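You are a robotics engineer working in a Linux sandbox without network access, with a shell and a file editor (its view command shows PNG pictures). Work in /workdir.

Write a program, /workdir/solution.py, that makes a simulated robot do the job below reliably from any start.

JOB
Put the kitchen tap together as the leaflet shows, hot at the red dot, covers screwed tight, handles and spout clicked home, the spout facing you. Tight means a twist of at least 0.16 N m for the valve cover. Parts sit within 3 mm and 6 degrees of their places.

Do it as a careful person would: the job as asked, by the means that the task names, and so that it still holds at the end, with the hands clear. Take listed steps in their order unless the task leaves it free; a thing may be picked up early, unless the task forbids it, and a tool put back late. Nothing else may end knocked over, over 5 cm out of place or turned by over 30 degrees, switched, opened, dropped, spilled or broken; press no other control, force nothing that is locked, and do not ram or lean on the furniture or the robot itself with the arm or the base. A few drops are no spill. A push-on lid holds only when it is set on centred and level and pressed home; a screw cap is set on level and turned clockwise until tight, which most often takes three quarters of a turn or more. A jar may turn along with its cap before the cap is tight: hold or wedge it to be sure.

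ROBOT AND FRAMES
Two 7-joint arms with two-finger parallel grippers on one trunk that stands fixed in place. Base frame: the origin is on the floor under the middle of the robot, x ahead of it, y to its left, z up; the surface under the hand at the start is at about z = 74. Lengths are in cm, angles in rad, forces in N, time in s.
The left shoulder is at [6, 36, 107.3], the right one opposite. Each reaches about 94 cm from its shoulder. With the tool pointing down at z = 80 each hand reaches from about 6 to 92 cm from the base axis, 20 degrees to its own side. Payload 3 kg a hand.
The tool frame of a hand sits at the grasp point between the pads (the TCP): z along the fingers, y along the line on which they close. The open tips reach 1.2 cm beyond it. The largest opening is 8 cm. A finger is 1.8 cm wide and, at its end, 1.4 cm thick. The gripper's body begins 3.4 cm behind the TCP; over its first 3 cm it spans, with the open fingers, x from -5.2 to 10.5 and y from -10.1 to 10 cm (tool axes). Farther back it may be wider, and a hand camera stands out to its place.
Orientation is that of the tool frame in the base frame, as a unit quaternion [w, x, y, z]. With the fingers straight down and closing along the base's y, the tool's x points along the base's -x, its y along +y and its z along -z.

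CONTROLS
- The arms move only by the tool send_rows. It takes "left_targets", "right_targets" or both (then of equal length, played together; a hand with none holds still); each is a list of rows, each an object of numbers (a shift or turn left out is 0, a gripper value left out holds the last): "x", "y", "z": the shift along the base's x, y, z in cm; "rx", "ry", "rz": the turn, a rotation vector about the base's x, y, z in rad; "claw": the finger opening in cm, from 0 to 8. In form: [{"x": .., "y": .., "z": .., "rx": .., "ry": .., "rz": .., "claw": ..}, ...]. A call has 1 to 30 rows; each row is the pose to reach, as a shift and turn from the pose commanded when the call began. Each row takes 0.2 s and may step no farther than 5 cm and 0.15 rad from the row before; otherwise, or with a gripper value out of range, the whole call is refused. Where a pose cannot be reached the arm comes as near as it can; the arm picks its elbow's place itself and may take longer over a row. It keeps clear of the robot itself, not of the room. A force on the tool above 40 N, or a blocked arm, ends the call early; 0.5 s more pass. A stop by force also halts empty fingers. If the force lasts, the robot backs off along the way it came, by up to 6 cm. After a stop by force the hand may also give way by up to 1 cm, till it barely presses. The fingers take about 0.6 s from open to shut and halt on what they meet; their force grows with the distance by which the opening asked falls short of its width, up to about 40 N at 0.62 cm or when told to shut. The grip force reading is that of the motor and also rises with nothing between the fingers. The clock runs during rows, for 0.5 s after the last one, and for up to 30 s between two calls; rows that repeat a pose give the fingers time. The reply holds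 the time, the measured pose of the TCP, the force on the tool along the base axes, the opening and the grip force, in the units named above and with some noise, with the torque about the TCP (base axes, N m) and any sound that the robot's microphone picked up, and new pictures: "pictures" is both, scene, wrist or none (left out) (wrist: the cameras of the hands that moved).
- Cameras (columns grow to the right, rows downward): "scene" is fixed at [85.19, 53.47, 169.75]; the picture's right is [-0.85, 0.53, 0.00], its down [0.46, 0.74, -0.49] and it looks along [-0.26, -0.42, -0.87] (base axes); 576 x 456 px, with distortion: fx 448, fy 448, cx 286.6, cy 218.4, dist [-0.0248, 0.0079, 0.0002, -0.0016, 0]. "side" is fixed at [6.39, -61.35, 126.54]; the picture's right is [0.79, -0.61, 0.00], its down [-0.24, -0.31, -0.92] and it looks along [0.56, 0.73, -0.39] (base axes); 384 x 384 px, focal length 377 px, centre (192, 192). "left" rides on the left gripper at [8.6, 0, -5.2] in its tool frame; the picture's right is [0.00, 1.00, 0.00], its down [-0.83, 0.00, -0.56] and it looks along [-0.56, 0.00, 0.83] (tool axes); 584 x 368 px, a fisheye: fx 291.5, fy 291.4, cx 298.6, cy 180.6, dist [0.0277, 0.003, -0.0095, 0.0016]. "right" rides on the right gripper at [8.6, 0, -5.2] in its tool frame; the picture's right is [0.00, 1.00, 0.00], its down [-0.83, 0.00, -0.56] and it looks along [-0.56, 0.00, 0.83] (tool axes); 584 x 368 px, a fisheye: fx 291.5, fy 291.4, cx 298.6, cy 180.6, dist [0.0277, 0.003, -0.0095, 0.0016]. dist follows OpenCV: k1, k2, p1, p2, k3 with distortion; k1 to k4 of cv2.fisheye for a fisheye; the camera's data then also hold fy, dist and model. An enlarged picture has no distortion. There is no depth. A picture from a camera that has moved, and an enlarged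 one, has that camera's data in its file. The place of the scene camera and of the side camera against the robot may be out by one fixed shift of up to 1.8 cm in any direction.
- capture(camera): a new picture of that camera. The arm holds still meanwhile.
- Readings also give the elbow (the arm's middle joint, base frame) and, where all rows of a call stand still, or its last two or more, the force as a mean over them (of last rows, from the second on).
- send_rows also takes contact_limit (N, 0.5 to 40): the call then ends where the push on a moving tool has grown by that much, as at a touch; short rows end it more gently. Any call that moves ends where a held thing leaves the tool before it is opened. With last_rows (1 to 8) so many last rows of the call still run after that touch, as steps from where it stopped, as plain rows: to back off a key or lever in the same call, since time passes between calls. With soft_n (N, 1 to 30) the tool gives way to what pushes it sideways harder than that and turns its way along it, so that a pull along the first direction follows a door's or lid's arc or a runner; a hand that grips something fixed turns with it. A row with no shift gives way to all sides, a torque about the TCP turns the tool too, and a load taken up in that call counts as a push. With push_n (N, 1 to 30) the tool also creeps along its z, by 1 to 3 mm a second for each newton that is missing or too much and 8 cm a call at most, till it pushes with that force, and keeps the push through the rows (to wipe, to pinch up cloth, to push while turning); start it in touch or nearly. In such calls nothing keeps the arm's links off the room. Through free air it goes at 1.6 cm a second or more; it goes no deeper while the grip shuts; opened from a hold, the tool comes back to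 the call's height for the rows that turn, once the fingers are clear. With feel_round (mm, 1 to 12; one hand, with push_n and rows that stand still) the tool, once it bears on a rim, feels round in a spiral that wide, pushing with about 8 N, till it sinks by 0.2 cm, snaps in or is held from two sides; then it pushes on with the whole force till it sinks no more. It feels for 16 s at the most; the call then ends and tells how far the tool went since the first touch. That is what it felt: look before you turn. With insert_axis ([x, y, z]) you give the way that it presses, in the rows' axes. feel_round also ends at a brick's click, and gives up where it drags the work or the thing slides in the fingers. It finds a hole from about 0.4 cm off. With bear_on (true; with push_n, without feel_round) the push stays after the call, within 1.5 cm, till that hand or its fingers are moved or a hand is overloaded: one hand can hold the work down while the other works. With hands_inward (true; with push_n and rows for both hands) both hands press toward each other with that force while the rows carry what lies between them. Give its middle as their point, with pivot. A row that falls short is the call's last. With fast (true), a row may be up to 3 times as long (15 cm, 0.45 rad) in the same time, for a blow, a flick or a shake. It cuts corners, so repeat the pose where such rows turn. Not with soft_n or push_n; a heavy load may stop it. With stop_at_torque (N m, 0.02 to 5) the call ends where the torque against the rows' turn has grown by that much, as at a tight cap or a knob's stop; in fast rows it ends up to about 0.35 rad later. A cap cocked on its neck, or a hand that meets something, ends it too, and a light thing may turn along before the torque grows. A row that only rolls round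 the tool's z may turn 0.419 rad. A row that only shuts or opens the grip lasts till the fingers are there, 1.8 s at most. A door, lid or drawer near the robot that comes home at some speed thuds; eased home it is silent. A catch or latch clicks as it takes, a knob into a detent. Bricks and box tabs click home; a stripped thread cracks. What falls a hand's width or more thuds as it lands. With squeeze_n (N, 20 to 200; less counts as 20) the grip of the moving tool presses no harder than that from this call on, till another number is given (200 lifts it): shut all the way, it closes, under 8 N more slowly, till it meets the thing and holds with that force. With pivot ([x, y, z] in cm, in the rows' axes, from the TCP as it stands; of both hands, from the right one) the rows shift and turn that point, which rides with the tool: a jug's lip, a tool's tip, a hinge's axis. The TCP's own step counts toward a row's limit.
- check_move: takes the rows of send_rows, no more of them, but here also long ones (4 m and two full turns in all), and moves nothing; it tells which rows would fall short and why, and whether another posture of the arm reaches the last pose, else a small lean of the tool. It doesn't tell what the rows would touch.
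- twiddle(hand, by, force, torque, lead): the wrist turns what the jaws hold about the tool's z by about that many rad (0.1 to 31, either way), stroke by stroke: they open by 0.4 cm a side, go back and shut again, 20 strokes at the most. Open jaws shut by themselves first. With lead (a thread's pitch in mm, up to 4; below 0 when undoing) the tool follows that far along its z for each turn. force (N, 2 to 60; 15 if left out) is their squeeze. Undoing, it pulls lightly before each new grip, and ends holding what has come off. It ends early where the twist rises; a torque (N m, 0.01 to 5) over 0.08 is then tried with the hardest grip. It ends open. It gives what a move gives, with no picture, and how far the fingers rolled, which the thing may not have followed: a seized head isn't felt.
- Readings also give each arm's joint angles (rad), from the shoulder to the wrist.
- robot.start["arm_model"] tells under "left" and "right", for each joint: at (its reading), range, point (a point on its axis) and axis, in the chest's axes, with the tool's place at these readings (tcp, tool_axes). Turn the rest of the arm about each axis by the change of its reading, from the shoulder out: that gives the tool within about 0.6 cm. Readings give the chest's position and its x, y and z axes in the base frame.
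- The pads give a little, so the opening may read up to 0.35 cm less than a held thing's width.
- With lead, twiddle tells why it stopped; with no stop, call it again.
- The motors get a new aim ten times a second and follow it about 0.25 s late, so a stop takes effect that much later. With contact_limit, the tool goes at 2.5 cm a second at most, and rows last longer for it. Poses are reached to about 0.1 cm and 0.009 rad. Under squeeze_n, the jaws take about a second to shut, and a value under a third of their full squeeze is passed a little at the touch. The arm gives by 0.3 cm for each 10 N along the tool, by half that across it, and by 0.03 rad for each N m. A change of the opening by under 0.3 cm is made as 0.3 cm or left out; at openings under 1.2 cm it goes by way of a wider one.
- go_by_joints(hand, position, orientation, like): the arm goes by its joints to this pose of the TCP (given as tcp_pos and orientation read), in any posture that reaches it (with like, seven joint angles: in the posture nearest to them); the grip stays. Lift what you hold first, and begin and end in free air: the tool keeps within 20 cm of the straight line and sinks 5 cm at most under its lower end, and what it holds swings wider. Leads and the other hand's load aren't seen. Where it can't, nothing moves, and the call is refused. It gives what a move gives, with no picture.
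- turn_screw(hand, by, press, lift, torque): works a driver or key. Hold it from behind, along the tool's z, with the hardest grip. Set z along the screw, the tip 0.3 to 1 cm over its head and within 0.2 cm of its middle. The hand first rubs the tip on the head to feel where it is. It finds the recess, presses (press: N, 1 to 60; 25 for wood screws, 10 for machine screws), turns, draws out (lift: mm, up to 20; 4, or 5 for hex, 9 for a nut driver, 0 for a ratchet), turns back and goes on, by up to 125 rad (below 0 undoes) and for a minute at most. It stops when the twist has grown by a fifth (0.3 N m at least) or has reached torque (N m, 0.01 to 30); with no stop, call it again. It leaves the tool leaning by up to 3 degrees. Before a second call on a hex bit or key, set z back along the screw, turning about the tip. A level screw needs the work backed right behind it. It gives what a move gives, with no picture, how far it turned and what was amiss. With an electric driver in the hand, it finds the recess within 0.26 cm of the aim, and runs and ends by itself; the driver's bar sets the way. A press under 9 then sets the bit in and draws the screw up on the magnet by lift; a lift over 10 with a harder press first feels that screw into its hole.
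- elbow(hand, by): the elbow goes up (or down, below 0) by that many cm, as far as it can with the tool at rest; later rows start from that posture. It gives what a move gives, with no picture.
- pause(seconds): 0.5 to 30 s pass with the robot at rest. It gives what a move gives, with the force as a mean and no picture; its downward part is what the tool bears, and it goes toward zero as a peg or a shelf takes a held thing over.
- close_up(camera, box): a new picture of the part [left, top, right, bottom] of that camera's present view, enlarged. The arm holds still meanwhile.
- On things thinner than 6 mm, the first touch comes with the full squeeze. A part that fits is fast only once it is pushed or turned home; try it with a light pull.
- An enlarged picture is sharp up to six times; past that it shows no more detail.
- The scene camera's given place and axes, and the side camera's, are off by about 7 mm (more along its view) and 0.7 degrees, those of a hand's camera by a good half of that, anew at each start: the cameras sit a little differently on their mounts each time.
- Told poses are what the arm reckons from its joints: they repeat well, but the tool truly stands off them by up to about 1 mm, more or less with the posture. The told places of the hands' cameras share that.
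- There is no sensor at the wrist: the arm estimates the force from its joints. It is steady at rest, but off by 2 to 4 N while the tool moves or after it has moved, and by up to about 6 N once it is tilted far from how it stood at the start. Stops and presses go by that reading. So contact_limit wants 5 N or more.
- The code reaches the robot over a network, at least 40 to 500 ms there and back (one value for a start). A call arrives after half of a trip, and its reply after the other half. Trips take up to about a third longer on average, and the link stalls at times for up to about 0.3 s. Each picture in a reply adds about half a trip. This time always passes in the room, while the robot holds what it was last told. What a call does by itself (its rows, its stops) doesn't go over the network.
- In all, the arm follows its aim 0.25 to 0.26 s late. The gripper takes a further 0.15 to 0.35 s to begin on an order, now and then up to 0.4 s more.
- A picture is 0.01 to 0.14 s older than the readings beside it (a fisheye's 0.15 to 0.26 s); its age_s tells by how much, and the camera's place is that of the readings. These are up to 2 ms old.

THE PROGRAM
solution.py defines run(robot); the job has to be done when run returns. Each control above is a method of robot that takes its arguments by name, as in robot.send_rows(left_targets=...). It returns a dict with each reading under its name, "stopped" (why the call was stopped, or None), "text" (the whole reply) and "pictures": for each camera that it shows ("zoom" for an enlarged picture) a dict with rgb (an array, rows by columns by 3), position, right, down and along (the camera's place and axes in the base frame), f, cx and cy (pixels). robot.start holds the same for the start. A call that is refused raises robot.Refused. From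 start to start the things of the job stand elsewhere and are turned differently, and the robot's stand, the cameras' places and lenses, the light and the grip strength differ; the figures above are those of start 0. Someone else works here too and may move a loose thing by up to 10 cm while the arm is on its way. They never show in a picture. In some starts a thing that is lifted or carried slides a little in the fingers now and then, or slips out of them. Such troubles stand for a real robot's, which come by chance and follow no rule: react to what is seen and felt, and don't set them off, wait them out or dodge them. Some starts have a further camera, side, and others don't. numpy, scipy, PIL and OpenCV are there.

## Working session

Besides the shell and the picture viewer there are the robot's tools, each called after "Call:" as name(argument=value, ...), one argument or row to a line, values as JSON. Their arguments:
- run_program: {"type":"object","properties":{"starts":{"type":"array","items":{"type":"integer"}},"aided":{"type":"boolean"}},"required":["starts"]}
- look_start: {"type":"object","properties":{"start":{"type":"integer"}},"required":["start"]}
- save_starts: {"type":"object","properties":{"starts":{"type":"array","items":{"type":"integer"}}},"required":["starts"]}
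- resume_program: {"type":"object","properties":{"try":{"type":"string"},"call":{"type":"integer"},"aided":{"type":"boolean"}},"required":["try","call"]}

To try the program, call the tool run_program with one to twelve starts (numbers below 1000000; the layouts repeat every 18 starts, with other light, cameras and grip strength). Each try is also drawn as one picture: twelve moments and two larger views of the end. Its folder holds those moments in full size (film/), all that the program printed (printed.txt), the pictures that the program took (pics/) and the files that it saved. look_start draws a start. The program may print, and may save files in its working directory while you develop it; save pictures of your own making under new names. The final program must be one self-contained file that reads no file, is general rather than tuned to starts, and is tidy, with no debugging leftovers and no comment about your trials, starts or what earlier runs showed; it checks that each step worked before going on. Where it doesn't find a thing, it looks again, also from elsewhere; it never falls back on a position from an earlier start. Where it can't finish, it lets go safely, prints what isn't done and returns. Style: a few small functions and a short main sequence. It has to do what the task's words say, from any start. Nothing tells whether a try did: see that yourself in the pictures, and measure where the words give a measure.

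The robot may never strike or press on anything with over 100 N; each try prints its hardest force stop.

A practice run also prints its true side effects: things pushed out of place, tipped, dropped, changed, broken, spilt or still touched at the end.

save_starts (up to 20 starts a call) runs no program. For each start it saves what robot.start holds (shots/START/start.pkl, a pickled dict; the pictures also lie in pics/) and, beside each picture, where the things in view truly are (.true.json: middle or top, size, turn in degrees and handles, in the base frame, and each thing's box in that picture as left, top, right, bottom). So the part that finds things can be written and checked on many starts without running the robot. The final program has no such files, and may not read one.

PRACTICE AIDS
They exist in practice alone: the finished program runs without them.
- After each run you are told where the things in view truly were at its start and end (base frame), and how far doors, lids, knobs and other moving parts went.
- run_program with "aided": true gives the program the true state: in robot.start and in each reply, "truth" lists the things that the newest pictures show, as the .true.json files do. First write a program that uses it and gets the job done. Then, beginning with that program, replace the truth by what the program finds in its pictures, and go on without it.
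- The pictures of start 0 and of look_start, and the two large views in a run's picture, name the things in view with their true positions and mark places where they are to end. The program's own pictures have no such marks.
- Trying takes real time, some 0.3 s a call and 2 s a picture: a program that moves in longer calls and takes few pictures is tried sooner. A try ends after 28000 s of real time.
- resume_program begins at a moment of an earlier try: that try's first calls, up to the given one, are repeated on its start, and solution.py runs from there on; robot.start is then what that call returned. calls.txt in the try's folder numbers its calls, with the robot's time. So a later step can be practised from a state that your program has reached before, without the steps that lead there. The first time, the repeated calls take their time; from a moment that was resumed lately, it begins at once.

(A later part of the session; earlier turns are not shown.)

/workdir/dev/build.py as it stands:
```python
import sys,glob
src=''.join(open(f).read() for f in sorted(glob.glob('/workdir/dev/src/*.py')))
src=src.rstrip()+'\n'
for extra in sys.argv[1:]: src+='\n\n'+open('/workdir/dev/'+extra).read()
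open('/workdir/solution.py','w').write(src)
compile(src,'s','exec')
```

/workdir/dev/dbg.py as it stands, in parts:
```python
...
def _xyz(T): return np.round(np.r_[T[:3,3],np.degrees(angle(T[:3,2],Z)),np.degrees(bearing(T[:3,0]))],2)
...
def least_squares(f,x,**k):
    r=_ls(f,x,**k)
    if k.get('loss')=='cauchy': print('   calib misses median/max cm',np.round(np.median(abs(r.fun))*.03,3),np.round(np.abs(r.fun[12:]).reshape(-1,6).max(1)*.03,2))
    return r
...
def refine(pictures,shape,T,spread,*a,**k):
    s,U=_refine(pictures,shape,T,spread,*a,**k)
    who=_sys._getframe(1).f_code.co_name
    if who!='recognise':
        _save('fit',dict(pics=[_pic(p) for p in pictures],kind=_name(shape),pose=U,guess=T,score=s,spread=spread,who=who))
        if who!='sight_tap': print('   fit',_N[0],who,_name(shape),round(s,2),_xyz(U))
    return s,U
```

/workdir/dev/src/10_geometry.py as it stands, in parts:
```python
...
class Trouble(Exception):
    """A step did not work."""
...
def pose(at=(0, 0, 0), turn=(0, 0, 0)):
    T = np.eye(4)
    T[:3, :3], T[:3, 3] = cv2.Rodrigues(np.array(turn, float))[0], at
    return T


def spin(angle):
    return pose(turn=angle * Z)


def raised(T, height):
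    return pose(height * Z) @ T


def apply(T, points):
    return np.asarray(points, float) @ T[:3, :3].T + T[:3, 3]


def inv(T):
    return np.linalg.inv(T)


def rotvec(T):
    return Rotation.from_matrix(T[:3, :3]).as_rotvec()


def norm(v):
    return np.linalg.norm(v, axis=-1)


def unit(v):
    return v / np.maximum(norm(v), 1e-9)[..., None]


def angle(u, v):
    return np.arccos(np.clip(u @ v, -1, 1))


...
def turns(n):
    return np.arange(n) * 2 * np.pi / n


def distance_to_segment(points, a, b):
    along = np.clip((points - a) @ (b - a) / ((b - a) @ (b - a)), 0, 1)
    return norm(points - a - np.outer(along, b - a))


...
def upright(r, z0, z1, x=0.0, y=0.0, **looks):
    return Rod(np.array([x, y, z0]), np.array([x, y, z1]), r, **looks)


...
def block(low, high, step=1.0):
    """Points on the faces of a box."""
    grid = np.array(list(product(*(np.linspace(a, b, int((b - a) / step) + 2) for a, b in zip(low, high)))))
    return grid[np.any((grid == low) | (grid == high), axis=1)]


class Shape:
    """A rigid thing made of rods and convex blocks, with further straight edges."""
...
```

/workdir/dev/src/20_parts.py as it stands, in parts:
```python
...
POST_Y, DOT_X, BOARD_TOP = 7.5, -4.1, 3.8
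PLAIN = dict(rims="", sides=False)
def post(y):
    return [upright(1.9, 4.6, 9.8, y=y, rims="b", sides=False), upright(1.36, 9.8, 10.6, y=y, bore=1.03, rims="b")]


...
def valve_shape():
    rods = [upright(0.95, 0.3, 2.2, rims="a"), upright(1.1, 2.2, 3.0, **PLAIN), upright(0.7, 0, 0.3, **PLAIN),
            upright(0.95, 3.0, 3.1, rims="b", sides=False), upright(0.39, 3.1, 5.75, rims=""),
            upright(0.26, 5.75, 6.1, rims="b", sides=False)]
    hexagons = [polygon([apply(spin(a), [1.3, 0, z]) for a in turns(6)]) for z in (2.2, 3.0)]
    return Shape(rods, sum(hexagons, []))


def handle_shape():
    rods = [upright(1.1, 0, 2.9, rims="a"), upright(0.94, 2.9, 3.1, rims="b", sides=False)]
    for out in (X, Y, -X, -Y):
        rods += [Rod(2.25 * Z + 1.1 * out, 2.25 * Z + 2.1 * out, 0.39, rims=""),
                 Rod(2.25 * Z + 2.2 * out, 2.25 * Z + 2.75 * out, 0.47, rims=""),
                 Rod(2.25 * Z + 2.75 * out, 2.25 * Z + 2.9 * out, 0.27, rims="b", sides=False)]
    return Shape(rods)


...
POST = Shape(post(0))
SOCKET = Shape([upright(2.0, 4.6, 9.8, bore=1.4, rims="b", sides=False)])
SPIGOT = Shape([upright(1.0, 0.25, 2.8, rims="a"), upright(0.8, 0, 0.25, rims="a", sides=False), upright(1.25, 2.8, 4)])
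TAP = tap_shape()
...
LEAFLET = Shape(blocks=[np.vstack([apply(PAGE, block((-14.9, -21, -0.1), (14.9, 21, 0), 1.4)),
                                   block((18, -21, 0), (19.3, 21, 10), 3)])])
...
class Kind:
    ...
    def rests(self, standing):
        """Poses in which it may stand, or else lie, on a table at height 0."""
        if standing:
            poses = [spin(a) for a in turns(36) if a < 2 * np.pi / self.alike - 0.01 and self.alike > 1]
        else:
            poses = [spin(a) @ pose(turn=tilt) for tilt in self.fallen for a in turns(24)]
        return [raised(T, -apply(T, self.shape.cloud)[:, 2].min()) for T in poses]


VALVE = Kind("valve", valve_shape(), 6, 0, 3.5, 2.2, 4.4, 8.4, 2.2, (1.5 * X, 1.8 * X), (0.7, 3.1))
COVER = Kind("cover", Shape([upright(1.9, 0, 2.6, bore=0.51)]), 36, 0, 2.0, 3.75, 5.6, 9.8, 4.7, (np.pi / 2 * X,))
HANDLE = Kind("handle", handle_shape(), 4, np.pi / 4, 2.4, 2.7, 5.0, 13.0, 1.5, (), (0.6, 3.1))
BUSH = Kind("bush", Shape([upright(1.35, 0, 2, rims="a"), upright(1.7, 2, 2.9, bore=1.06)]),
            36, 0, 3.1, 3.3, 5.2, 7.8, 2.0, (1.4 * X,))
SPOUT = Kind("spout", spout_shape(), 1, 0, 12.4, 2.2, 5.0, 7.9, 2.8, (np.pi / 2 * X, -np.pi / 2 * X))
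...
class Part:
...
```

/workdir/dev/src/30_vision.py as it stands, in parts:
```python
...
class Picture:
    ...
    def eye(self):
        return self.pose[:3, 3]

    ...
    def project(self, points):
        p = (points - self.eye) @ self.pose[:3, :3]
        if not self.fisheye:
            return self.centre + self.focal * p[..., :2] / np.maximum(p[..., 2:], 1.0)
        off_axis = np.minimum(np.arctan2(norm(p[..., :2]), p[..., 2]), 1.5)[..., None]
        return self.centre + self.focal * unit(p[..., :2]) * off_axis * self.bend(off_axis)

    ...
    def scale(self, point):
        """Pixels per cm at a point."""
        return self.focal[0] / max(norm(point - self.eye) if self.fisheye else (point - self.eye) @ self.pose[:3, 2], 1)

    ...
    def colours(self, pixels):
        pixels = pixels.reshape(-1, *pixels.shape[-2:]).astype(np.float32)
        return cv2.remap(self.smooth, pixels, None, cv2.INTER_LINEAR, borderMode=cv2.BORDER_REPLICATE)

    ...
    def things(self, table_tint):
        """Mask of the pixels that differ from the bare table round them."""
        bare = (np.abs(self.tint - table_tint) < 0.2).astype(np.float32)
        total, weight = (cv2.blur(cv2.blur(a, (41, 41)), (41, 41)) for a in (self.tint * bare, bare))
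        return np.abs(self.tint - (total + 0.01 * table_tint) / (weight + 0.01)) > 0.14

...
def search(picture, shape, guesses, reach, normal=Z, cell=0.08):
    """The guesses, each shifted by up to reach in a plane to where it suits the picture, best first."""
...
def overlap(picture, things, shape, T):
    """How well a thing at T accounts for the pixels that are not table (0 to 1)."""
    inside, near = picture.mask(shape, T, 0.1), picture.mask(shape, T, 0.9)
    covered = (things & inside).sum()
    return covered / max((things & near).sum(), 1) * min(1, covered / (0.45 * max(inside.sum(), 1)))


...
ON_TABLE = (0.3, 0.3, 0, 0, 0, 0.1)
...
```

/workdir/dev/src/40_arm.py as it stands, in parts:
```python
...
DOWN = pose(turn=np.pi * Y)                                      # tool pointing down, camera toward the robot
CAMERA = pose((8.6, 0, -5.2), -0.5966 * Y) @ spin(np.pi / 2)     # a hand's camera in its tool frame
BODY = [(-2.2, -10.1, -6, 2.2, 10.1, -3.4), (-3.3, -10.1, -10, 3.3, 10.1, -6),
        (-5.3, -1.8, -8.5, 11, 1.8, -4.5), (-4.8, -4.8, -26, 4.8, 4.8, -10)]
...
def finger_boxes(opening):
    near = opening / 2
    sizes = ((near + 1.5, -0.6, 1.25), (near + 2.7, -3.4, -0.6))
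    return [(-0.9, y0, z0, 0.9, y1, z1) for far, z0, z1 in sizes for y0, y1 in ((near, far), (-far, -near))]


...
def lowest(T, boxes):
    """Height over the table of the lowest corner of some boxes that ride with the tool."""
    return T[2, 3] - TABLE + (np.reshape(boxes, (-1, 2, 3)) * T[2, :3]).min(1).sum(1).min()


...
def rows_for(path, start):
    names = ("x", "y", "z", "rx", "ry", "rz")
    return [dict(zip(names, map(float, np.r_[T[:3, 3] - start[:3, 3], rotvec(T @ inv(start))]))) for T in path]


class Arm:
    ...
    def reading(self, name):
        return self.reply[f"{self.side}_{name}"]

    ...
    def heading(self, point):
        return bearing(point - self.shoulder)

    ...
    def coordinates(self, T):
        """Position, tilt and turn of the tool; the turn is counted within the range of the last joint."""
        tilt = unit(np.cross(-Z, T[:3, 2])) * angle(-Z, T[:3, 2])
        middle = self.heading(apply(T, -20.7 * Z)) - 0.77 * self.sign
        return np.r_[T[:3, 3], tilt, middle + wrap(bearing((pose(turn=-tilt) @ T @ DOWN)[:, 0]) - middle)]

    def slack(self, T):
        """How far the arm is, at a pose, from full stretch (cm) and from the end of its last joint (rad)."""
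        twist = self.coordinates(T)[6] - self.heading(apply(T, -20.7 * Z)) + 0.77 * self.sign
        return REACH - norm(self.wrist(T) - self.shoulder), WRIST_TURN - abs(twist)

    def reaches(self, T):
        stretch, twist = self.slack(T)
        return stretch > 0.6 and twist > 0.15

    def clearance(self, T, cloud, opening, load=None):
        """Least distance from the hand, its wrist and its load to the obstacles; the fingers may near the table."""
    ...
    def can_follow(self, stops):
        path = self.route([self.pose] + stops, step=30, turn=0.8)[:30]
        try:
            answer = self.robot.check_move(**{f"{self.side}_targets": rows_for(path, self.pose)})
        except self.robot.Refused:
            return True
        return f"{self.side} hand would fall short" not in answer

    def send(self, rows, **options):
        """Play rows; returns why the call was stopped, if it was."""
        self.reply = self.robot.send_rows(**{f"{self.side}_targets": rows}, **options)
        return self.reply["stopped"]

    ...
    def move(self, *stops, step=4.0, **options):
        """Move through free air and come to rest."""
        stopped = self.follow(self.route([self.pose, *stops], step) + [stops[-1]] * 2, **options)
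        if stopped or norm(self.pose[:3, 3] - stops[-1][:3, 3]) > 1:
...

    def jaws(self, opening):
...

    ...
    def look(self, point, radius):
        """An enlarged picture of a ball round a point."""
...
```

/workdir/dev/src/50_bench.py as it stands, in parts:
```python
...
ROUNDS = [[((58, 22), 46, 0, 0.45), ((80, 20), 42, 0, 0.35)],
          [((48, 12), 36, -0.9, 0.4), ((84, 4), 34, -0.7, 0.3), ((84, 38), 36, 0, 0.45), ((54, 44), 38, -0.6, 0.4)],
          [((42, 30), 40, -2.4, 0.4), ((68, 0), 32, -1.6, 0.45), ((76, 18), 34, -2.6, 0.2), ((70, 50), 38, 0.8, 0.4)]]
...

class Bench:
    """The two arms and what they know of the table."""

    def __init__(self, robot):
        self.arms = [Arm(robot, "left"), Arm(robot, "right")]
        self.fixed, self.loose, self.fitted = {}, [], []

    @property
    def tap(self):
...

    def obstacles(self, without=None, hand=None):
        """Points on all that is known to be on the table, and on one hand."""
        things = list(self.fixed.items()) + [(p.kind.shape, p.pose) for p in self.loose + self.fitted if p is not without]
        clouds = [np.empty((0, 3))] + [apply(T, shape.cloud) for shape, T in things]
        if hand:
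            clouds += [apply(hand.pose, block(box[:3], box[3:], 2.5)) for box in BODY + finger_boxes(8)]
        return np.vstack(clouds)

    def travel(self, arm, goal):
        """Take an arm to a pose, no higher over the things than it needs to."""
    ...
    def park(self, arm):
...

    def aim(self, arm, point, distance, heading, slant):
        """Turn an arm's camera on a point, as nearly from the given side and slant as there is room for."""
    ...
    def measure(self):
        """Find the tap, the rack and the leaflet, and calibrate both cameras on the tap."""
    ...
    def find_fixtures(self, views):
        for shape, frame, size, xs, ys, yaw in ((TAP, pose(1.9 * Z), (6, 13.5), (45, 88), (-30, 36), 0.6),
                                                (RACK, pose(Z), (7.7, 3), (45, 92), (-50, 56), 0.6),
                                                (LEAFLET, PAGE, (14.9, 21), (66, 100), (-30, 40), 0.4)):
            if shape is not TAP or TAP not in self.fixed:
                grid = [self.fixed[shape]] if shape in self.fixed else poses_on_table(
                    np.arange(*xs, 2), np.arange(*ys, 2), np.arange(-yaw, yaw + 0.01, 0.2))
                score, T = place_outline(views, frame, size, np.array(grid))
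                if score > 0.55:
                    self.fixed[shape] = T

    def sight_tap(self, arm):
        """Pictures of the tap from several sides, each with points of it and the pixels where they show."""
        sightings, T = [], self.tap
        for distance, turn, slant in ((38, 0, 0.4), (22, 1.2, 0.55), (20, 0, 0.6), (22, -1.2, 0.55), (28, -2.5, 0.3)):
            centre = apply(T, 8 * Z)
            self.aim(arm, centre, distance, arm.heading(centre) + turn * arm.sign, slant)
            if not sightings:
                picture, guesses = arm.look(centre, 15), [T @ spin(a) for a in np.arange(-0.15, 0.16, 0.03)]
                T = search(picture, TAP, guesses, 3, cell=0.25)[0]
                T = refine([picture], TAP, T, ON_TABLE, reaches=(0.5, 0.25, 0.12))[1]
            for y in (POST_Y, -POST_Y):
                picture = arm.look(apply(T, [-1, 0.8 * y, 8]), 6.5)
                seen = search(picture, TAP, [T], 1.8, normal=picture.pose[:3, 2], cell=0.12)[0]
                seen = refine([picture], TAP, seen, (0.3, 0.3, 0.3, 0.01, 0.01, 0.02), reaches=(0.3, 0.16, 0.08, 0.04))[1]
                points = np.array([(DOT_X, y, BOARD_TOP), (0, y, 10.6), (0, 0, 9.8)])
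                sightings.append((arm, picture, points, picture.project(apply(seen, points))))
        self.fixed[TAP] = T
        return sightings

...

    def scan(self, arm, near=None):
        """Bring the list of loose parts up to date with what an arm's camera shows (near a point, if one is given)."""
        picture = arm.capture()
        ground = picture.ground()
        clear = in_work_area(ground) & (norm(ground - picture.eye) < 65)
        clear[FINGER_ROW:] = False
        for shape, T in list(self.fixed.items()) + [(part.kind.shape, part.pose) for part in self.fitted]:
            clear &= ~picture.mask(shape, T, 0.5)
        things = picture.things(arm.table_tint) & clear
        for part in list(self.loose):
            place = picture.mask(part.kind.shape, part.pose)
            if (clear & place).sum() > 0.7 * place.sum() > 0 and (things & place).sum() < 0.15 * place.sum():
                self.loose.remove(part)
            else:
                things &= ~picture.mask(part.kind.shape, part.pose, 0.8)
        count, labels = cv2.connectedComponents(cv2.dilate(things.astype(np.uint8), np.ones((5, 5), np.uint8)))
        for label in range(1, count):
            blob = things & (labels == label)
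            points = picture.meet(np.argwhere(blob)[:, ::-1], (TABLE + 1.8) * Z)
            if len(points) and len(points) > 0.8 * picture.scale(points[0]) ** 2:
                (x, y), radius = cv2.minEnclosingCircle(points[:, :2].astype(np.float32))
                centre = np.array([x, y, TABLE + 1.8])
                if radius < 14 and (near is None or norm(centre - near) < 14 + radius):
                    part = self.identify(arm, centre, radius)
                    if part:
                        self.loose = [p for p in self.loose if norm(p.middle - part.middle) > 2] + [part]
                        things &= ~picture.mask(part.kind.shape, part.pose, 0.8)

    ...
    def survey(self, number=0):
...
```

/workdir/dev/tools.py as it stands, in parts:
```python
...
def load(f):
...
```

View /workdir/dev/a.png

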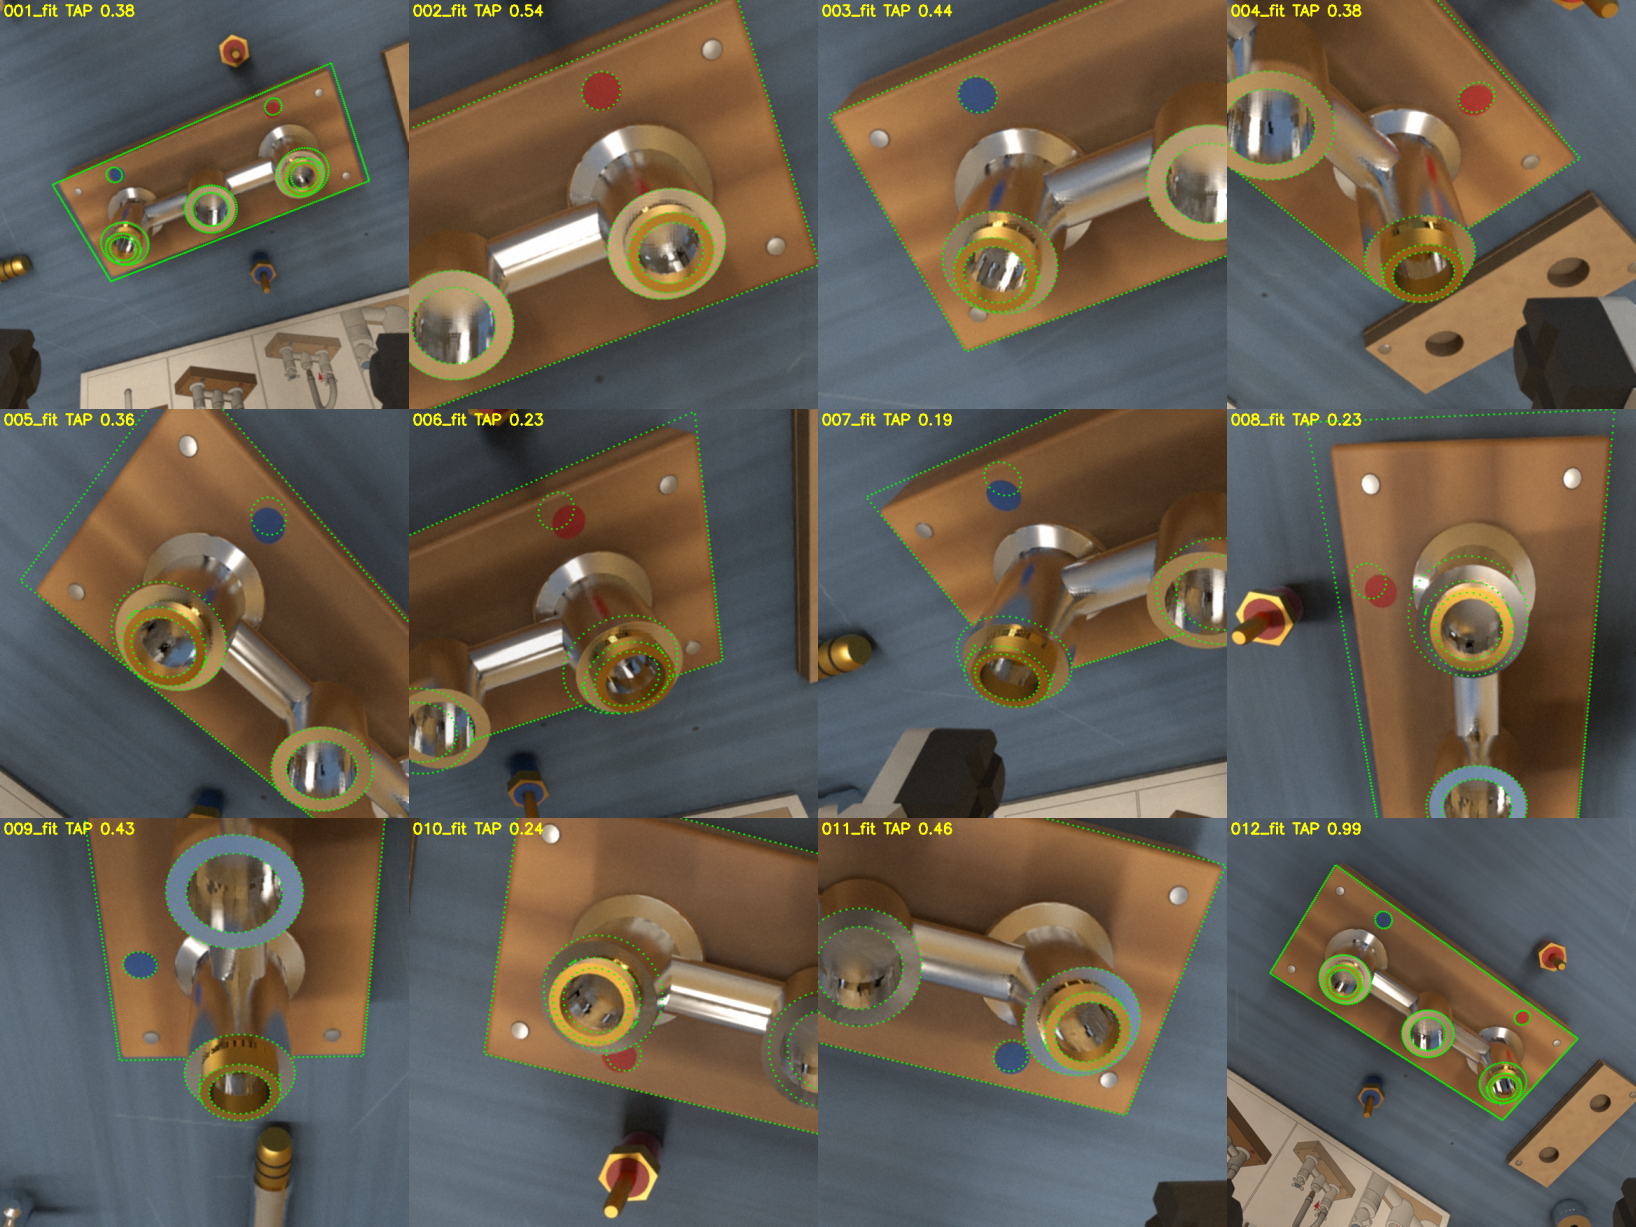

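```bash
cd /workdir/dev/src; python3 - <<'E'
import re
s=open('50_bench.py').read()
a=s.index('    def sight_tap(');b=s.index('    def scan(')
s=s[:a]+'''    def picture_tap(self, arm):
        """Enlarged pictures of both posts from several sides, each with the post's y."""
        taken = []
        for distance, turn, slant in ((38, 0, 0.4), (22, 1.2, 0.55), (20, 0, 0.6), (22, -1.2, 0.55), (28, -2.5, 0.3)):
            centre = apply(self.tap, 8 * Z)
            self.aim(arm, centre, distance, arm.heading(centre) + turn * arm.sign, slant)
            if not taken:
                picture, guesses = arm.look(centre, 15), [self.tap @ spin(a) for a in np.arange(-0.15, 0.16, 0.03)]
                T = search(picture, TAP, guesses, 3, cell=0.25)[0]
                self.fixed[TAP] = refine([picture], TAP, T, ON_TABLE, reaches=(0.5, 0.25, 0.12))[1]
            taken += [(arm, arm.look(apply(self.tap, [-1, 0.8 * y, 8]), 6.5), y) for y in (POST_Y, -POST_Y)]
        return taken

    def calibrate(self):
        """Solve for the tap's pose and for how each camera sits on its hand; see which post is the hot one."""
        taken = []
        for arm in self.arms:
            self.park(self.other(arm))
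            taken += self.picture_tap(arm)
        guess, x = self.tap, np.zeros(15)

        def misses(x):
            self.fixed[TAP] = guess @ pose((x[12], x[13], 0), x[14] * Z)
            for arm, (shift, turn) in zip(self.arms, x[:12].reshape(2, 2, 3)):
                arm.mount = pose(0.6 * shift, 0.01 * turn)
            rows = [0.3 * x[:12]]
            for (arm, picture, y), pixels in zip(taken, sightings):
                picture.pose, points = picture.told @ arm.mount, apply(self.tap, landmarks(y))
                rows.append((picture.project(points) - pixels).ravel() / picture.scale(points[1]) / 0.03)
            return np.concatenate(rows)

        for reach in (1.8, 0.4):
            sightings = [picture.project(apply(sight_tap(picture, self.tap, reach), landmarks(y))) for _, picture, y in taken]
            x = least_squares(misses, x, loss="soft_l1").x
            if np.median(np.abs(misses(x))) > 6:
                raise Trouble("the pictures of the tap do not agree with each other")
        redness = sum(y * (picture.colours(pixels)[0, 0] @ [1, 0, -1]) for (_, picture, y), pixels in zip(taken, sightings))
        self.post_y = {"hot": POST_Y * np.sign(redness), "cold": -POST_Y * np.sign(redness), "middle": 0.0}

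'''+s[b:]
s=s.replace('''class Bench:''','''def landmarks(y):
    """The dot, the post's mouth and the middle socket's mouth, in the tap's frame."""
    return np.array([(DOT_X, y, BOARD_TOP), (0, y, 10.6), (0, 0, 9.8)])


def sight_tap(picture, T, reach):
    """The pose near T at which the tap suits one picture, whatever the error in the camera's place."""
    along = picture.pose[:3, 2]
    T = search(picture, TAP, [pose(k * reach * along) @ T for k in np.linspace(-0.9, 0.9, 9)], reach, along, 0.12)[0]
    return refine([picture], TAP, T, (0.3, 0.3, 0.3, 0.01, 0.01, 0.02), reaches=(0.25, 0.12, 0.06, 0.04))[1]


class Bench:''')
s=s.replace("if score > 0.55:","if score > (0.3 if shape is LEAFLET else 0.6):")
open('50_bench.py','w').write(s)
s=open('20_parts.py').read()
s=s.replace('''[upright(1.1, 0, 2.9, rims="a"), upright(0.94, 2.9, 3.1, rims="b", sides=False)]''','''[upright(1.1, 0, 2.9, **PLAIN), upright(0.9, 2.9, 3.1, rims="b", sides=False)]''')
s=s.replace("36, 0, 2.0, 3.75, 5.6, 9.8, 4.7,","24, 0, 2.0, 3.75, 5.6, 9.8, 4.3,").replace("36, 0, 3.1, 3.3","24, 0, 3.1, 3.3")
s=s.replace("for a in turns(36) if a < 2 * np.pi / self.alike - 0.01 and self.alike > 1]","for a in np.arange(0, 2 * np.pi / self.alike, 0.27) if self.alike > 1]")
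open('20_parts.py','w').write(s)
E
cat > 60_plan.py <<'E'
# ---------------------------------------------------------------- choosing an arm and a grip

def hover(T):
    """The pose, backed off from T, from which the hand's camera sees what lies at T."""
    return raised(T @ pose(-7 * Z), 2)


def grips(part):
    """Tool poses at which the jaws close level on a part, the finger tips clear of the table."""
    kind = part.kind
    for a, pitch in product(turns(max(kind.alike, 2)), turns(36)):
        T = part.pose @ pose(kind.grip * Z, (kind.jaws + a - np.pi / 2) * Z) @ pose(turn=pitch * Y) @ DOWN
        if abs(T[2, 1]) < 0.2 and angle(T[:3, 2], -Z) < 0.9:
            yield raised(T, max(0, 0.1 - lowest(T, finger_boxes(kind.gape))))


class Judge:
    """Rates tool poses among obstacles: 0 is ideal, infinity impossible."""

    def __init__(self, cloud, opening, slack=0.0):
        self.cloud, self.opening, self.slack, self.known = cloud, opening, slack, {}

    def __call__(self, arm, T):
        key = (arm.side, (np.round(T, 2) + 0.0).tobytes())
        if key not in self.known:
            self.known[key] = self.rate(arm, T)
        return self.known[key]

    def rate(self, arm, T):
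        if not (arm.reaches(T) and arm.reaches(hover(T))):
            return np.inf
        way = (raised(T, self.slack), raised(T, 3), T @ pose(-3.5 * Z), hover(T))
        room = min(arm.clearance(P, self.cloud, self.opening) for P in way)
        if room < 0.3:
            return np.inf
        stretch, twist = arm.slack(T)
        others = self.cloud[norm(self.cloud - T[:3, 3]) > 3]
        hidden = distance_to_segment(others, T[:3, 3], (hover(T) @ CAMERA)[:3, 3]).min() < 1.5
        return (4 * angle(T[:3, 2], -Z) ** 2 + 0.15 * max(0, 5 - stretch) + max(0, 0.8 - twist) - 0.05 * twist
                + 2 * max(0, 1.3 - room) ** 2 + hidden)


def plan_carry(bench, part, goals):
    """The best arm, tool pose and goal for carrying a part to one of the goals, or None."""
    cloud, options = bench.obstacles(without=part), []
    taking, putting = Judge(cloud, part.kind.gape), Judge(cloud, part.kind.gape, 0.4 * part.kind.depth)
    for arm, take in product(bench.arms, grips(part)):
        if taking(arm, take) < np.inf:
            grip = inv(part.pose) @ take
            cost, goal = min(((putting(arm, goal @ grip), goal) for goal in goals), key=lambda item: item[0])
            options.append((cost + taking(arm, take), arm, take, goal, goal @ grip))
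    for cost, arm, take, goal, put in sorted(options, key=lambda item: item[0])[:25]:
        if cost < np.inf and arm.can_follow([hover(take), take, hover(take), hover(put), put]):
            return arm, take, goal
    return None


def plan_upright(bench, part, height, opening):
    """The best arm and tool pose for pointing straight down on a part in the tap, at a height over its foot."""
    judge = Judge(bench.obstacles(without=part), opening)
    options = [(arm, raised(pose(part.pose[:3, 3], a * Z) @ DOWN, height)) for arm in bench.arms for a in turns(36)]
    options.sort(key=lambda item: judge(*item) + 0.01 * norm(item[0].pose - item[1]).sum())
    for arm, T in options[:25]:
        if judge(arm, T) < np.inf and arm.can_follow([hover(T), T]):
            return arm, T
    raise Trouble(f"no hand gets down on the {part.kind.name}")


E
cat > 70_steps.py <<'E'
# ---------------------------------------------------------------- taking a part

def find(bench, kind, colour):
    """The loose parts that may be the wanted one; looks round again, from other places, if there is none."""
    for number in range(1, 2 * len(ROUNDS)):
        parts = [part for part in bench.loose if part.kind is kind and part.colour in (colour, "")]
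        if parts:
            return [part for part in parts if part.colour == colour] or parts
        bench.survey(number)
    raise Trouble(f"no {kind.name} is to be seen")


def check_place(arm, part):
    """Look at a loose part and correct its pose; returns whether it is still there."""
    shape = part.kind.shape
    picture = arm.look(part.middle, shape.radius + 1.5)
    T = search(picture, shape, [part.pose], 1.0)[0]
    score, T = refine([picture], shape, T, ON_TABLE)
    if score * overlap(picture, picture.things(arm.table_tint), shape, T) < 0.2:
        return False
    part.pose = T
    return True


def pick(bench, arm, part, take):
    """Take a part from the table, looking at it on the way down."""
    kind, grip = part.kind, inv(part.pose) @ take
    bench.park(bench.other(arm))
    arm.jaws(kind.gape)
    bench.travel(arm, hover(take))
    bench.scan(arm, near=part.middle)
    for height in (4.5, 0):
        if part not in bench.loose or not check_place(arm, part):
            bench.forget(part)
            raise Trouble(f"the {kind.name} is not where it was")
        take = part.pose @ grip
        if arm.clearance(take, bench.obstacles(without=part), kind.gape) < 0.1:
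            raise Trouble(f"something is in the way of the {kind.name}")
        arm.move(raised(take, height), step=0.5, contact_limit=9)
    arm.jaws(0)
    bench.forget(part)
    if abs(arm.reading("opening") - kind.width) > 0.55:
        raise Trouble(f"the jaws did not close on the {kind.name}")
    arm.load = Part(kind, inv(arm.pose) @ part.pose, part.colour)
    arm.load.pose[1, 3] -= apply(arm.load.pose, kind.grip * Z)[1]
    arm.move(raised(arm.pose, 7), step=2)


# ---------------------------------------------------------------- putting it in

IN_JAWS = (0.2, 0.05, 0.2, 0.01, 0.1, 0.03)


def check_load(arm):
    """Look at the part in the jaws and correct its pose there."""
    part, tool = arm.load, arm.pose
    picture = arm.look(apply(tool, part.middle), part.kind.shape.radius + 1)
    guesses = [tool @ pose(turn=a * Y) @ part.pose for a in np.arange(-0.3, 0.31, 0.1)]
    T = search(picture, part.kind.shape, guesses, 0.8, unit(tool[:3, 3] - picture.eye))[0]
    score, T = refine([picture], part.kind.shape, T, IN_JAWS, tool)
    if score < 0.25:
        raise Trouble(f"the {part.kind.name} does not sit well in the jaws")
    part.pose = inv(tool) @ T


def socket_shift(bench, pictures, kind, place):
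    """How far the socket for a part shows from where the tap's pose puts it."""
    shape, height = {VALVE: (POST, 0), COVER: (VALVE.shape, VALVE.seat), HANDLE: (STEM, VALVE.seat),
                     BUSH: (SOCKET, 0), SPOUT: (BUSH.shape, BUSH.seat)}[kind]
    T = bench.tap @ pose((0, bench.post_y[place], height))
    score, seen = refine(pictures, shape, T, (0.1, 0.1, 0, 0, 0, 0.05))
    return pose(seen[:3, 3] - T[:3, 3]) if score > 0.3 and norm(seen[:3, 3] - T[:3, 3]) < 0.3 else np.eye(4)


def line_up(bench, arm, goal, place):
    """Bring the held part over its socket; returns the tool pose at which it will be home."""
    kind = arm.load.kind
    mouth = apply(goal, kind.depth * Z)
    if kind is SPOUT:
        bench.travel(arm, raised(goal @ inv(arm.load.pose), kind.depth + 3))
        shift = sight_spout(bench, arm, goal)
    else:
        bench.travel(arm, hover(goal @ inv(arm.load.pose)))
        shift = socket_shift(bench, [arm.look(mouth - Z, 4)], kind, place)
        check_load(arm)
    home = shift @ goal @ inv(arm.load.pose)
    arm.move(raised(home, kind.depth + 2), step=1)
    arm.move(raised(home, kind.depth + 0.8), step=0.5, contact_limit=9)
    return home


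def sight_spout(bench, arm, goal):
    """See the held spout and the bush with the other hand's camera, from two sides."""
    other, part, tool = bench.other(arm), arm.load, arm.pose
    point, close, wide = apply(goal, 6 * Z), [], []
    for turn in (0.3, -0.7):
        bench.aim(other, point, 30, other.heading(point) + turn * other.sign, 0.9)
        close.append(other.look(point, 5))
        wide.append(other.look(apply(tool, part.middle), 14))
    T = refine(wide, SPOUT.shape, tool @ part.pose, (0.3, 0.3, 0.3, 0.05, 0.05, 0.05), reaches=(0.5, 0.25, 0.12, 0.08))[1]
    score, T = refine(close, SPIGOT, T, (0.1, 0.1, 0.1, 0, 0, 0))
    if score < 0.25:
        raise Trouble("the spout does not sit well in the jaws")
    part.pose = inv(tool) @ T
    return socket_shift(bench, close, SPOUT, "middle")


def push(arm, T, beyond, limit):
    """Go straight down through a pose until the push reaches a limit; returns the height left over that pose."""
    way = norm(arm.pose[:3, 3] - T[:3, 3]) + beyond
    start = pose(np.r_[T[:2, 3] - arm.pose[:2, 3], 0]) @ arm.pose
    steps = np.linspace(0, way, min(30, int(way / 0.1) + 2))
    arm.send(rows_for([raised(start, -step) for step in steps], arm.pose), contact_limit=limit)
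    return arm.pose[2, 3] - T[2, 3]


def insert(bench, arm, goal, place):
    """Lower the held part into its socket and press it in; returns whether it clicked."""
    kind = arm.load.kind
    for attempt in range(3):
        home = line_up(bench, arm, goal, place)
        left = push(arm, home, 0.4, 8)
        if left > kind.depth - 0.4 and attempt:
            arm.send([{}] * 2, push_n=10, feel_round=3, insert_axis=[0, 0, -1])
            left = arm.pose[2, 3] - home[2, 3]
        if left < kind.depth - 0.4:
            break
        arm.move(raised(arm.pose, 2), step=1)
    else:
        raise Trouble(f"the {kind.name} does not go into its place")
    clicked = "snap" in arm.reply["text"]
    if kind in (HANDLE, SPOUT):
        push(arm, pose(np.r_[arm.pose[:2, 3] - home[:2, 3], 0]) @ home, 1.8, 30)
        clicked = clicked or "snap" in arm.reply["text"]
    return clicked


def let_go(arm):
    """Open the jaws and back off from the part."""
    arm.jaws(arm.load.kind.gape)
    arm.load = None
    arm.move(arm.pose @ pose(-4 * Z), hover(arm.pose), step=1.5)


# ---------------------------------------------------------------- making it fast

def height_over_seat(bench, arm, part):
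    """How far a part in the tap stands above its seat, as the camera sees it."""
    shape = SPIGOT if part.kind is SPOUT else part.kind.shape
    picture = arm.look(apply(part.pose, shape.middle + Z), shape.radius + 2)
    T = search(picture, shape, [raised(part.pose, h) for h in np.arange(-0.2, 2.5, 0.08)], 0.0)[0]
    score, T = refine([picture], shape, T, (0.02, 0.02, 0.2, 0, 0, 0.05))
    if score < 0.2:
        raise Trouble(f"the {part.kind.name} is not to be seen in its place")
    return T[2, 3] - part.pose[2, 3]


def come_down_on(bench, part, height, opening, start):
    """Bring a hand straight down toward a part in the tap; returns the arm and its pose at the given height."""
    arm, T = plan_upright(bench, part, height, opening)
    bench.park(bench.other(arm))
    arm.jaws(opening)
    bench.travel(arm, hover(T))
    arm.move(raised(T, start), step=0.5, contact_limit=9)
    return arm, T


def press_home(bench, part):
    """Press on top of a part with the finger tips; returns the arm and whether the part clicked."""
    top, opening = {VALVE: (3.1, 1.3), HANDLE: (3.2, 0), BUSH: (2.9, 1.5)}[part.kind]
    arm, T = come_down_on(bench, part, top + 1.22, opening, part.kind.depth + 0.5)
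    left = push(arm, T, 0, 7)
    push(arm, T, 1.8, 30)
    clicked = "snap" in arm.reply["text"]
    arm.move(hover(T), step=2)
    return arm, clicked


def screw_tight(bench, part):
    """Turn a cover until the twist shows that it is tight; returns the arm."""
    arm, T = come_down_on(bench, part, COVER.grip + 0.45, COVER.gape, 0)
    for _ in range(3):
        reply = arm.reply = arm.robot.twiddle(hand=arm.side, by=31, force=20, torque=0.35, lead=1.5)
        if "torque" in (reply["stopped"] or ""):
            break
    arm.jaws(COVER.gape)
    arm.move(hover(arm.pose), step=2)
    if "torque" not in (reply["stopped"] or ""):
        raise Trouble("the cover does not come tight")
    return arm


def install(bench, kind, place):
    """Fetch one part, put it in its place and make it fast."""
    seat = bench.tap @ pose((0, bench.post_y[place], kind.seat))
    for attempt in range(6):
        parts = find(bench, kind, place if kind.mark else "")
        parts.sort(key=lambda part: part.pose[1, 3] * np.sign(-bench.post_y[place]))
        plan = plan_carry(bench, parts[0], [seat @ spin(a) for a in turns(kind.alike)])
        if not plan:
            raise Trouble("no plan")
        arm, take, goal = plan
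        try:
            pick(bench, arm, parts[0], take)
        except Trouble as trouble:
            print(trouble)
            arm.jaws(kind.gape)
            arm.load = None
            arm.move(raised(arm.pose, 6))
            continue
        clicked = insert(bench, arm, goal, place)
        let_go(arm)
        part = Part(kind, goal)
        bench.fitted.append(part)
        if kind is COVER:
            arm = screw_tight(bench, part)
        elif kind is BUSH or kind is HANDLE and not clicked:
            arm, clicked = press_home(bench, part)
        if kind is SPOUT:
            arm = bench.other(arm)
        print("DONE", kind.name, place, clicked, round(height_over_seat(bench, arm, part), 2), arm.reply["time_s"])
        return


STEPS = [(VALVE, "hot"), (VALVE, "cold"), (COVER, "hot"), (COVER, "cold"), (HANDLE, "hot"), (HANDLE, "cold"),
         (BUSH, "middle"), (SPOUT, "middle")]


def run(robot):
    bench = Bench(robot)
    try:
        bench.measure()
        bench.survey()
        for kind, place in STEPS:
            install(bench, kind, place)
    except Trouble as trouble:
        print("Not done:", trouble)
    for arm in bench.arms:
        bench.park(arm)
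E
python3 - <<'E'
s=open('50_bench.py').read()
s=s.replace('''    def obstacles(''','''    def forget(self, part):
        self.loose = [other for other in self.loose if other is not part]

    def obstacles(''')
s=s.replace('''            clouds += [apply(hand.pose, block(box[:3], box[3:], 2.5)) for box in BODY + finger_boxes(8)]
''','''            clouds += [apply(hand.pose, block(box[:3], box[3:], 2.5)) for box in BODY + finger_boxes(8)]
            if hand.load:
                clouds.append(apply(hand.pose @ hand.load.pose, hand.load.kind.shape.cloud))
''')
open('50_bench.py','w').write(s)
s=open('20_parts.py').read()
s=s.replace('''    rods = [upright(0.95, 0.3, 2.2, rims="a"), upright(1.1, 2.2, 3.0, **PLAIN), upright(0.7, 0, 0.3, **PLAIN),
            upright(0.95, 3.0, 3.1, rims="b", sides=False), upright(0.39, 3.1, 5.75, rims=""),
            upright(0.26, 5.75, 6.1, rims="b", sides=False)]
''','''    rods = STEM.rods + [upright(0.7, 0, 0.3, **PLAIN), upright(0.95, 0.3, 2.2, rims="a"), upright(1.1, 2.2, 3.0, **PLAIN),
                        upright(0.95, 3.0, 3.1, rims="b", sides=False), upright(0.39, 3.1, 4.0, rims="")]
''')
s=s.replace('''SOCKET = Shape(''','''STEM = Shape([upright(0.39, 4.0, 5.75, rims=""), upright(0.26, 5.75, 6.1, rims="b", sides=False)])
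SOCKET = Shape(''')
open('20_parts.py','w').write(s)
E
cd ..; cat >> dbg.py <<'E'
def _tool(T):
    return np.round(np.r_[T[:3,3],rotvec(T@DOWN)],2)
def _wrap(name,post):
    f=globals()[name]
    def g(*a,**k):
        t=_time.process_time();r=f(*a,**k);post(r,_time.process_time()-t,*a);return r
    globals()[name]=g
_wrap('plan_carry',lambda r,t,b,part,goals: print('PLAN',part.kind.name,part.colour,_xyz(part.pose),r and (r[0].side,np.round(r[0].coordinates(r[1]),2),np.round(r[0].coordinates(r[2]@inv(part.pose)@r[1]),2)),'cpu',round(t,1)))
_wrap('plan_upright',lambda r,t,*a: print('  upright',r[0].side,np.round(r[0].coordinates(r[1]),2),'cpu',round(t,1)))
_wrap('pick',lambda r,t,b,arm,*a: print('  picked',arm.reading('opening'),arm.load.pose[:3,3],arm.load.pose[:3,2]))
_wrap('check_load',lambda r,t,arm: print('  load  ',arm.reading('opening'),arm.load.pose[:3,3],arm.load.pose[:3,2]))
_wrap('sight_spout',lambda r,t,b,arm,g: print('  load  ',arm.reading('opening'),arm.load.pose[:3,3],arm.load.pose[:3,2]))
_wrap('socket_shift',lambda r,t,*a: print('  shift',r[:3,3]))
_wrap('push',lambda r,t,arm,T,beyond,limit: print('  push',limit,'left',round(r,2),'off',arm.pose[:2,3]-T[:2,3],'F',arm.reading('ft_force'),(arm.reply['stopped'] or '')[:60]))
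class _Spy:
    def __init__(s,r): s._r=r;s.n=0
    def __getattr__(s,name):
        f=getattr(s._r,name)
        if not callable(f) or name=='Refused': return f
        def g(**k):
            s.n+=1;r=f(**k)
            odd=[l[:260] for l in r['text'].split('\n') if l.startswith('heard') or (name=='twiddle' or 'feel_round' in k) and not l.startswith(('left_','right_','chest','time_s')) and 'joints allow' not in l]
            if r.get('stopped') and not 'contact' in r['stopped'][:60]: odd.append('STOP '+r['stopped'][:260])
            if name=='check_move': odd=[f'{a}: {b}'[:200] for a,b in r.items() if 'fall short' in a]
            if odd: print('  #',s.n,name,r.get('time_s'),odd)
            return r
        return g
_run=run
def run(robot):
    _run(_Spy(robot));print('cpu',round(_time.process_time()))
E
python3 build.py dbg.py
```

```text
(no output)
```

Call:
run_program(
  starts=[0],
)

```text
start 0: the program ran to its end; ended at 630 s after 269 calls; force stops 0; side effects: none; picture: runs/012_start0/film.png
truly, at the start (base frame, cm): hot tap valve middle [79.9, 9.4, 77.0], turned 50.0 degrees; cold tap valve middle [52.1, 29.0, 77.0], turned -117.0 degrees; spout bush middle [57.3, 22.6, 75.4], turned -11.0 degrees; valve cover middle [71.6, 47.5, 75.3], turned -61.0 degrees; hot tap handle middle [45.9, 3.0, 75.6], turned 135.0 degrees; valve cover middle [54.7, 43.4, 75.3], turned -149.0 degrees; cold tap handle middle [50.8, -12.5, 75.6], turned -40.0 degrees; tap spout middle [69.8, -16.6, 75.2], turned -122.0 degrees
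truly, at the end (base frame, cm): hot tap valve middle [64.5, 21.5, 85.5], turned 35.0 degrees; cold tap valve middle [64.5, 6.5, 85.5], turned -150.0 degrees; spout bush middle [57.3, 22.6, 75.4], turned -11.0 degrees; valve cover middle [64.5, 6.5, 85.1], turned -106.0 degrees; hot tap handle middle [64.5, 21.5, 88.6], turned -180.0 degrees; valve cover middle [64.5, 21.5, 85.1], turned -178.0 degrees; cold tap handle middle [64.5, 6.5, 88.6], turned 0.0 degrees; tap spout middle [69.8, -16.6, 75.2], turned -122.0 degrees
  43.96]
   fit 97 check_place handle 0.59 [45.91  3.08 74.    0.   44.38]
  picked 2.68 [-0.03  0.    2.41] [ 0. -0. -1.]
   fit 98 socket_shift STEM 1.1 [64.61 21.51 82.4   0.   -0.37]
  shift [ 0.03 -0.01  0.  ]
   fit 99 check_load handle 0.42 [64.68 21.58 96.    2.1  89.4 ]
  load   2.68 [-0.06  0.02  2.39] [ 0.04 -0.   -1.  ]
  # 244 send_rows 578.0 ["STOP stopped in row 27 (left hand): the force on the tool changed by as much as was asked; the commanded pose now lies on the row's line, as far along as the tool got"]
  push 8 left 0.18 off [ 0.04 -0.03] F [0.2, -0.7, 2.9] stopped in row 27 (left hand): the force on the tool changed
  # 245 send_rows 582.2 ['heard: snap', "STOP stopped in row 18 (left hand): the force on the tool changed by as much as was asked; the commanded pose now lies on the row's line, as far along as the tool got"]
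  push 30 left 0.03 off [-0.04 -0.01] F [0.9, -1.2, 2.0] stopped in row 18 (left hand): the force on the tool changed
   fit 100 height_over_seat handle 0.78 [64.58 21.56 86.97  0.   90.01]
DONE handle hot True -0.03 585.8
PLAN handle cold [ 50.55 -12.33  74.     0.    49.91] ('left', array([ 50.55, -12.33,  76.4 ,  -0.  ,  -0.  ,   0.  ,  -1.49]), array([64.48,  6.51, 89.4 , -0.  , -0.  ,  0.  , -0.79])) cpu 0.7
   fit 101 check_place handle 0.55 [ 50.82 -12.55  74.     0.    51.98]
   fit 102 check_place handle 0.49 [ 50.81 -12.5   74.     0.    52.2 ]
  picked 2.68 [0.03 0.01 2.37] [-0. -0. -1.]
   fit 103 socket_shift STEM 1.09 [64.6   6.4  82.4   0.   -0.37]
  shift [ 0.12 -0.11  0.  ]
   fit 104 check_load handle 0.44 [64.53  6.52 96.04  0.58 89.75]
  load   2.68 [-0.03  0.02  2.33] [ 0.01 -0.   -1.  ]
  # 264 send_rows 614.1 ["STOP stopped in row 29 (left hand): the force on the tool changed by as much as was asked; the commanded pose now lies on the row's line, as far along as the tool got"]
  push 8 left 0.15 off [0.   0.05] F [-0.1, -0.4, 1.6] stopped in row 29 (left hand): the force on the tool changed
  # 265 send_rows 618.5 ['heard: snap', "STOP stopped in row 19 (left hand): the force on the tool changed by as much as was asked; the commanded pose now lies on the row's line, as far along as the tool got"]
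  push 30 left 0.03 off [-0.02 -0.03] F [0.1, 0.4, 1.0] stopped in row 19 (left hand): the force on the tool changed
   fit 105 height_over_seat handle 0.76 [64.55  6.54 87.06  0.   89.04]
DONE handle cold True 0.06 622.1
PLAN bush  [57.36 22.61 74.    0.   -0.01] None cpu 3.7
Not done: no plan
cpu 50
```

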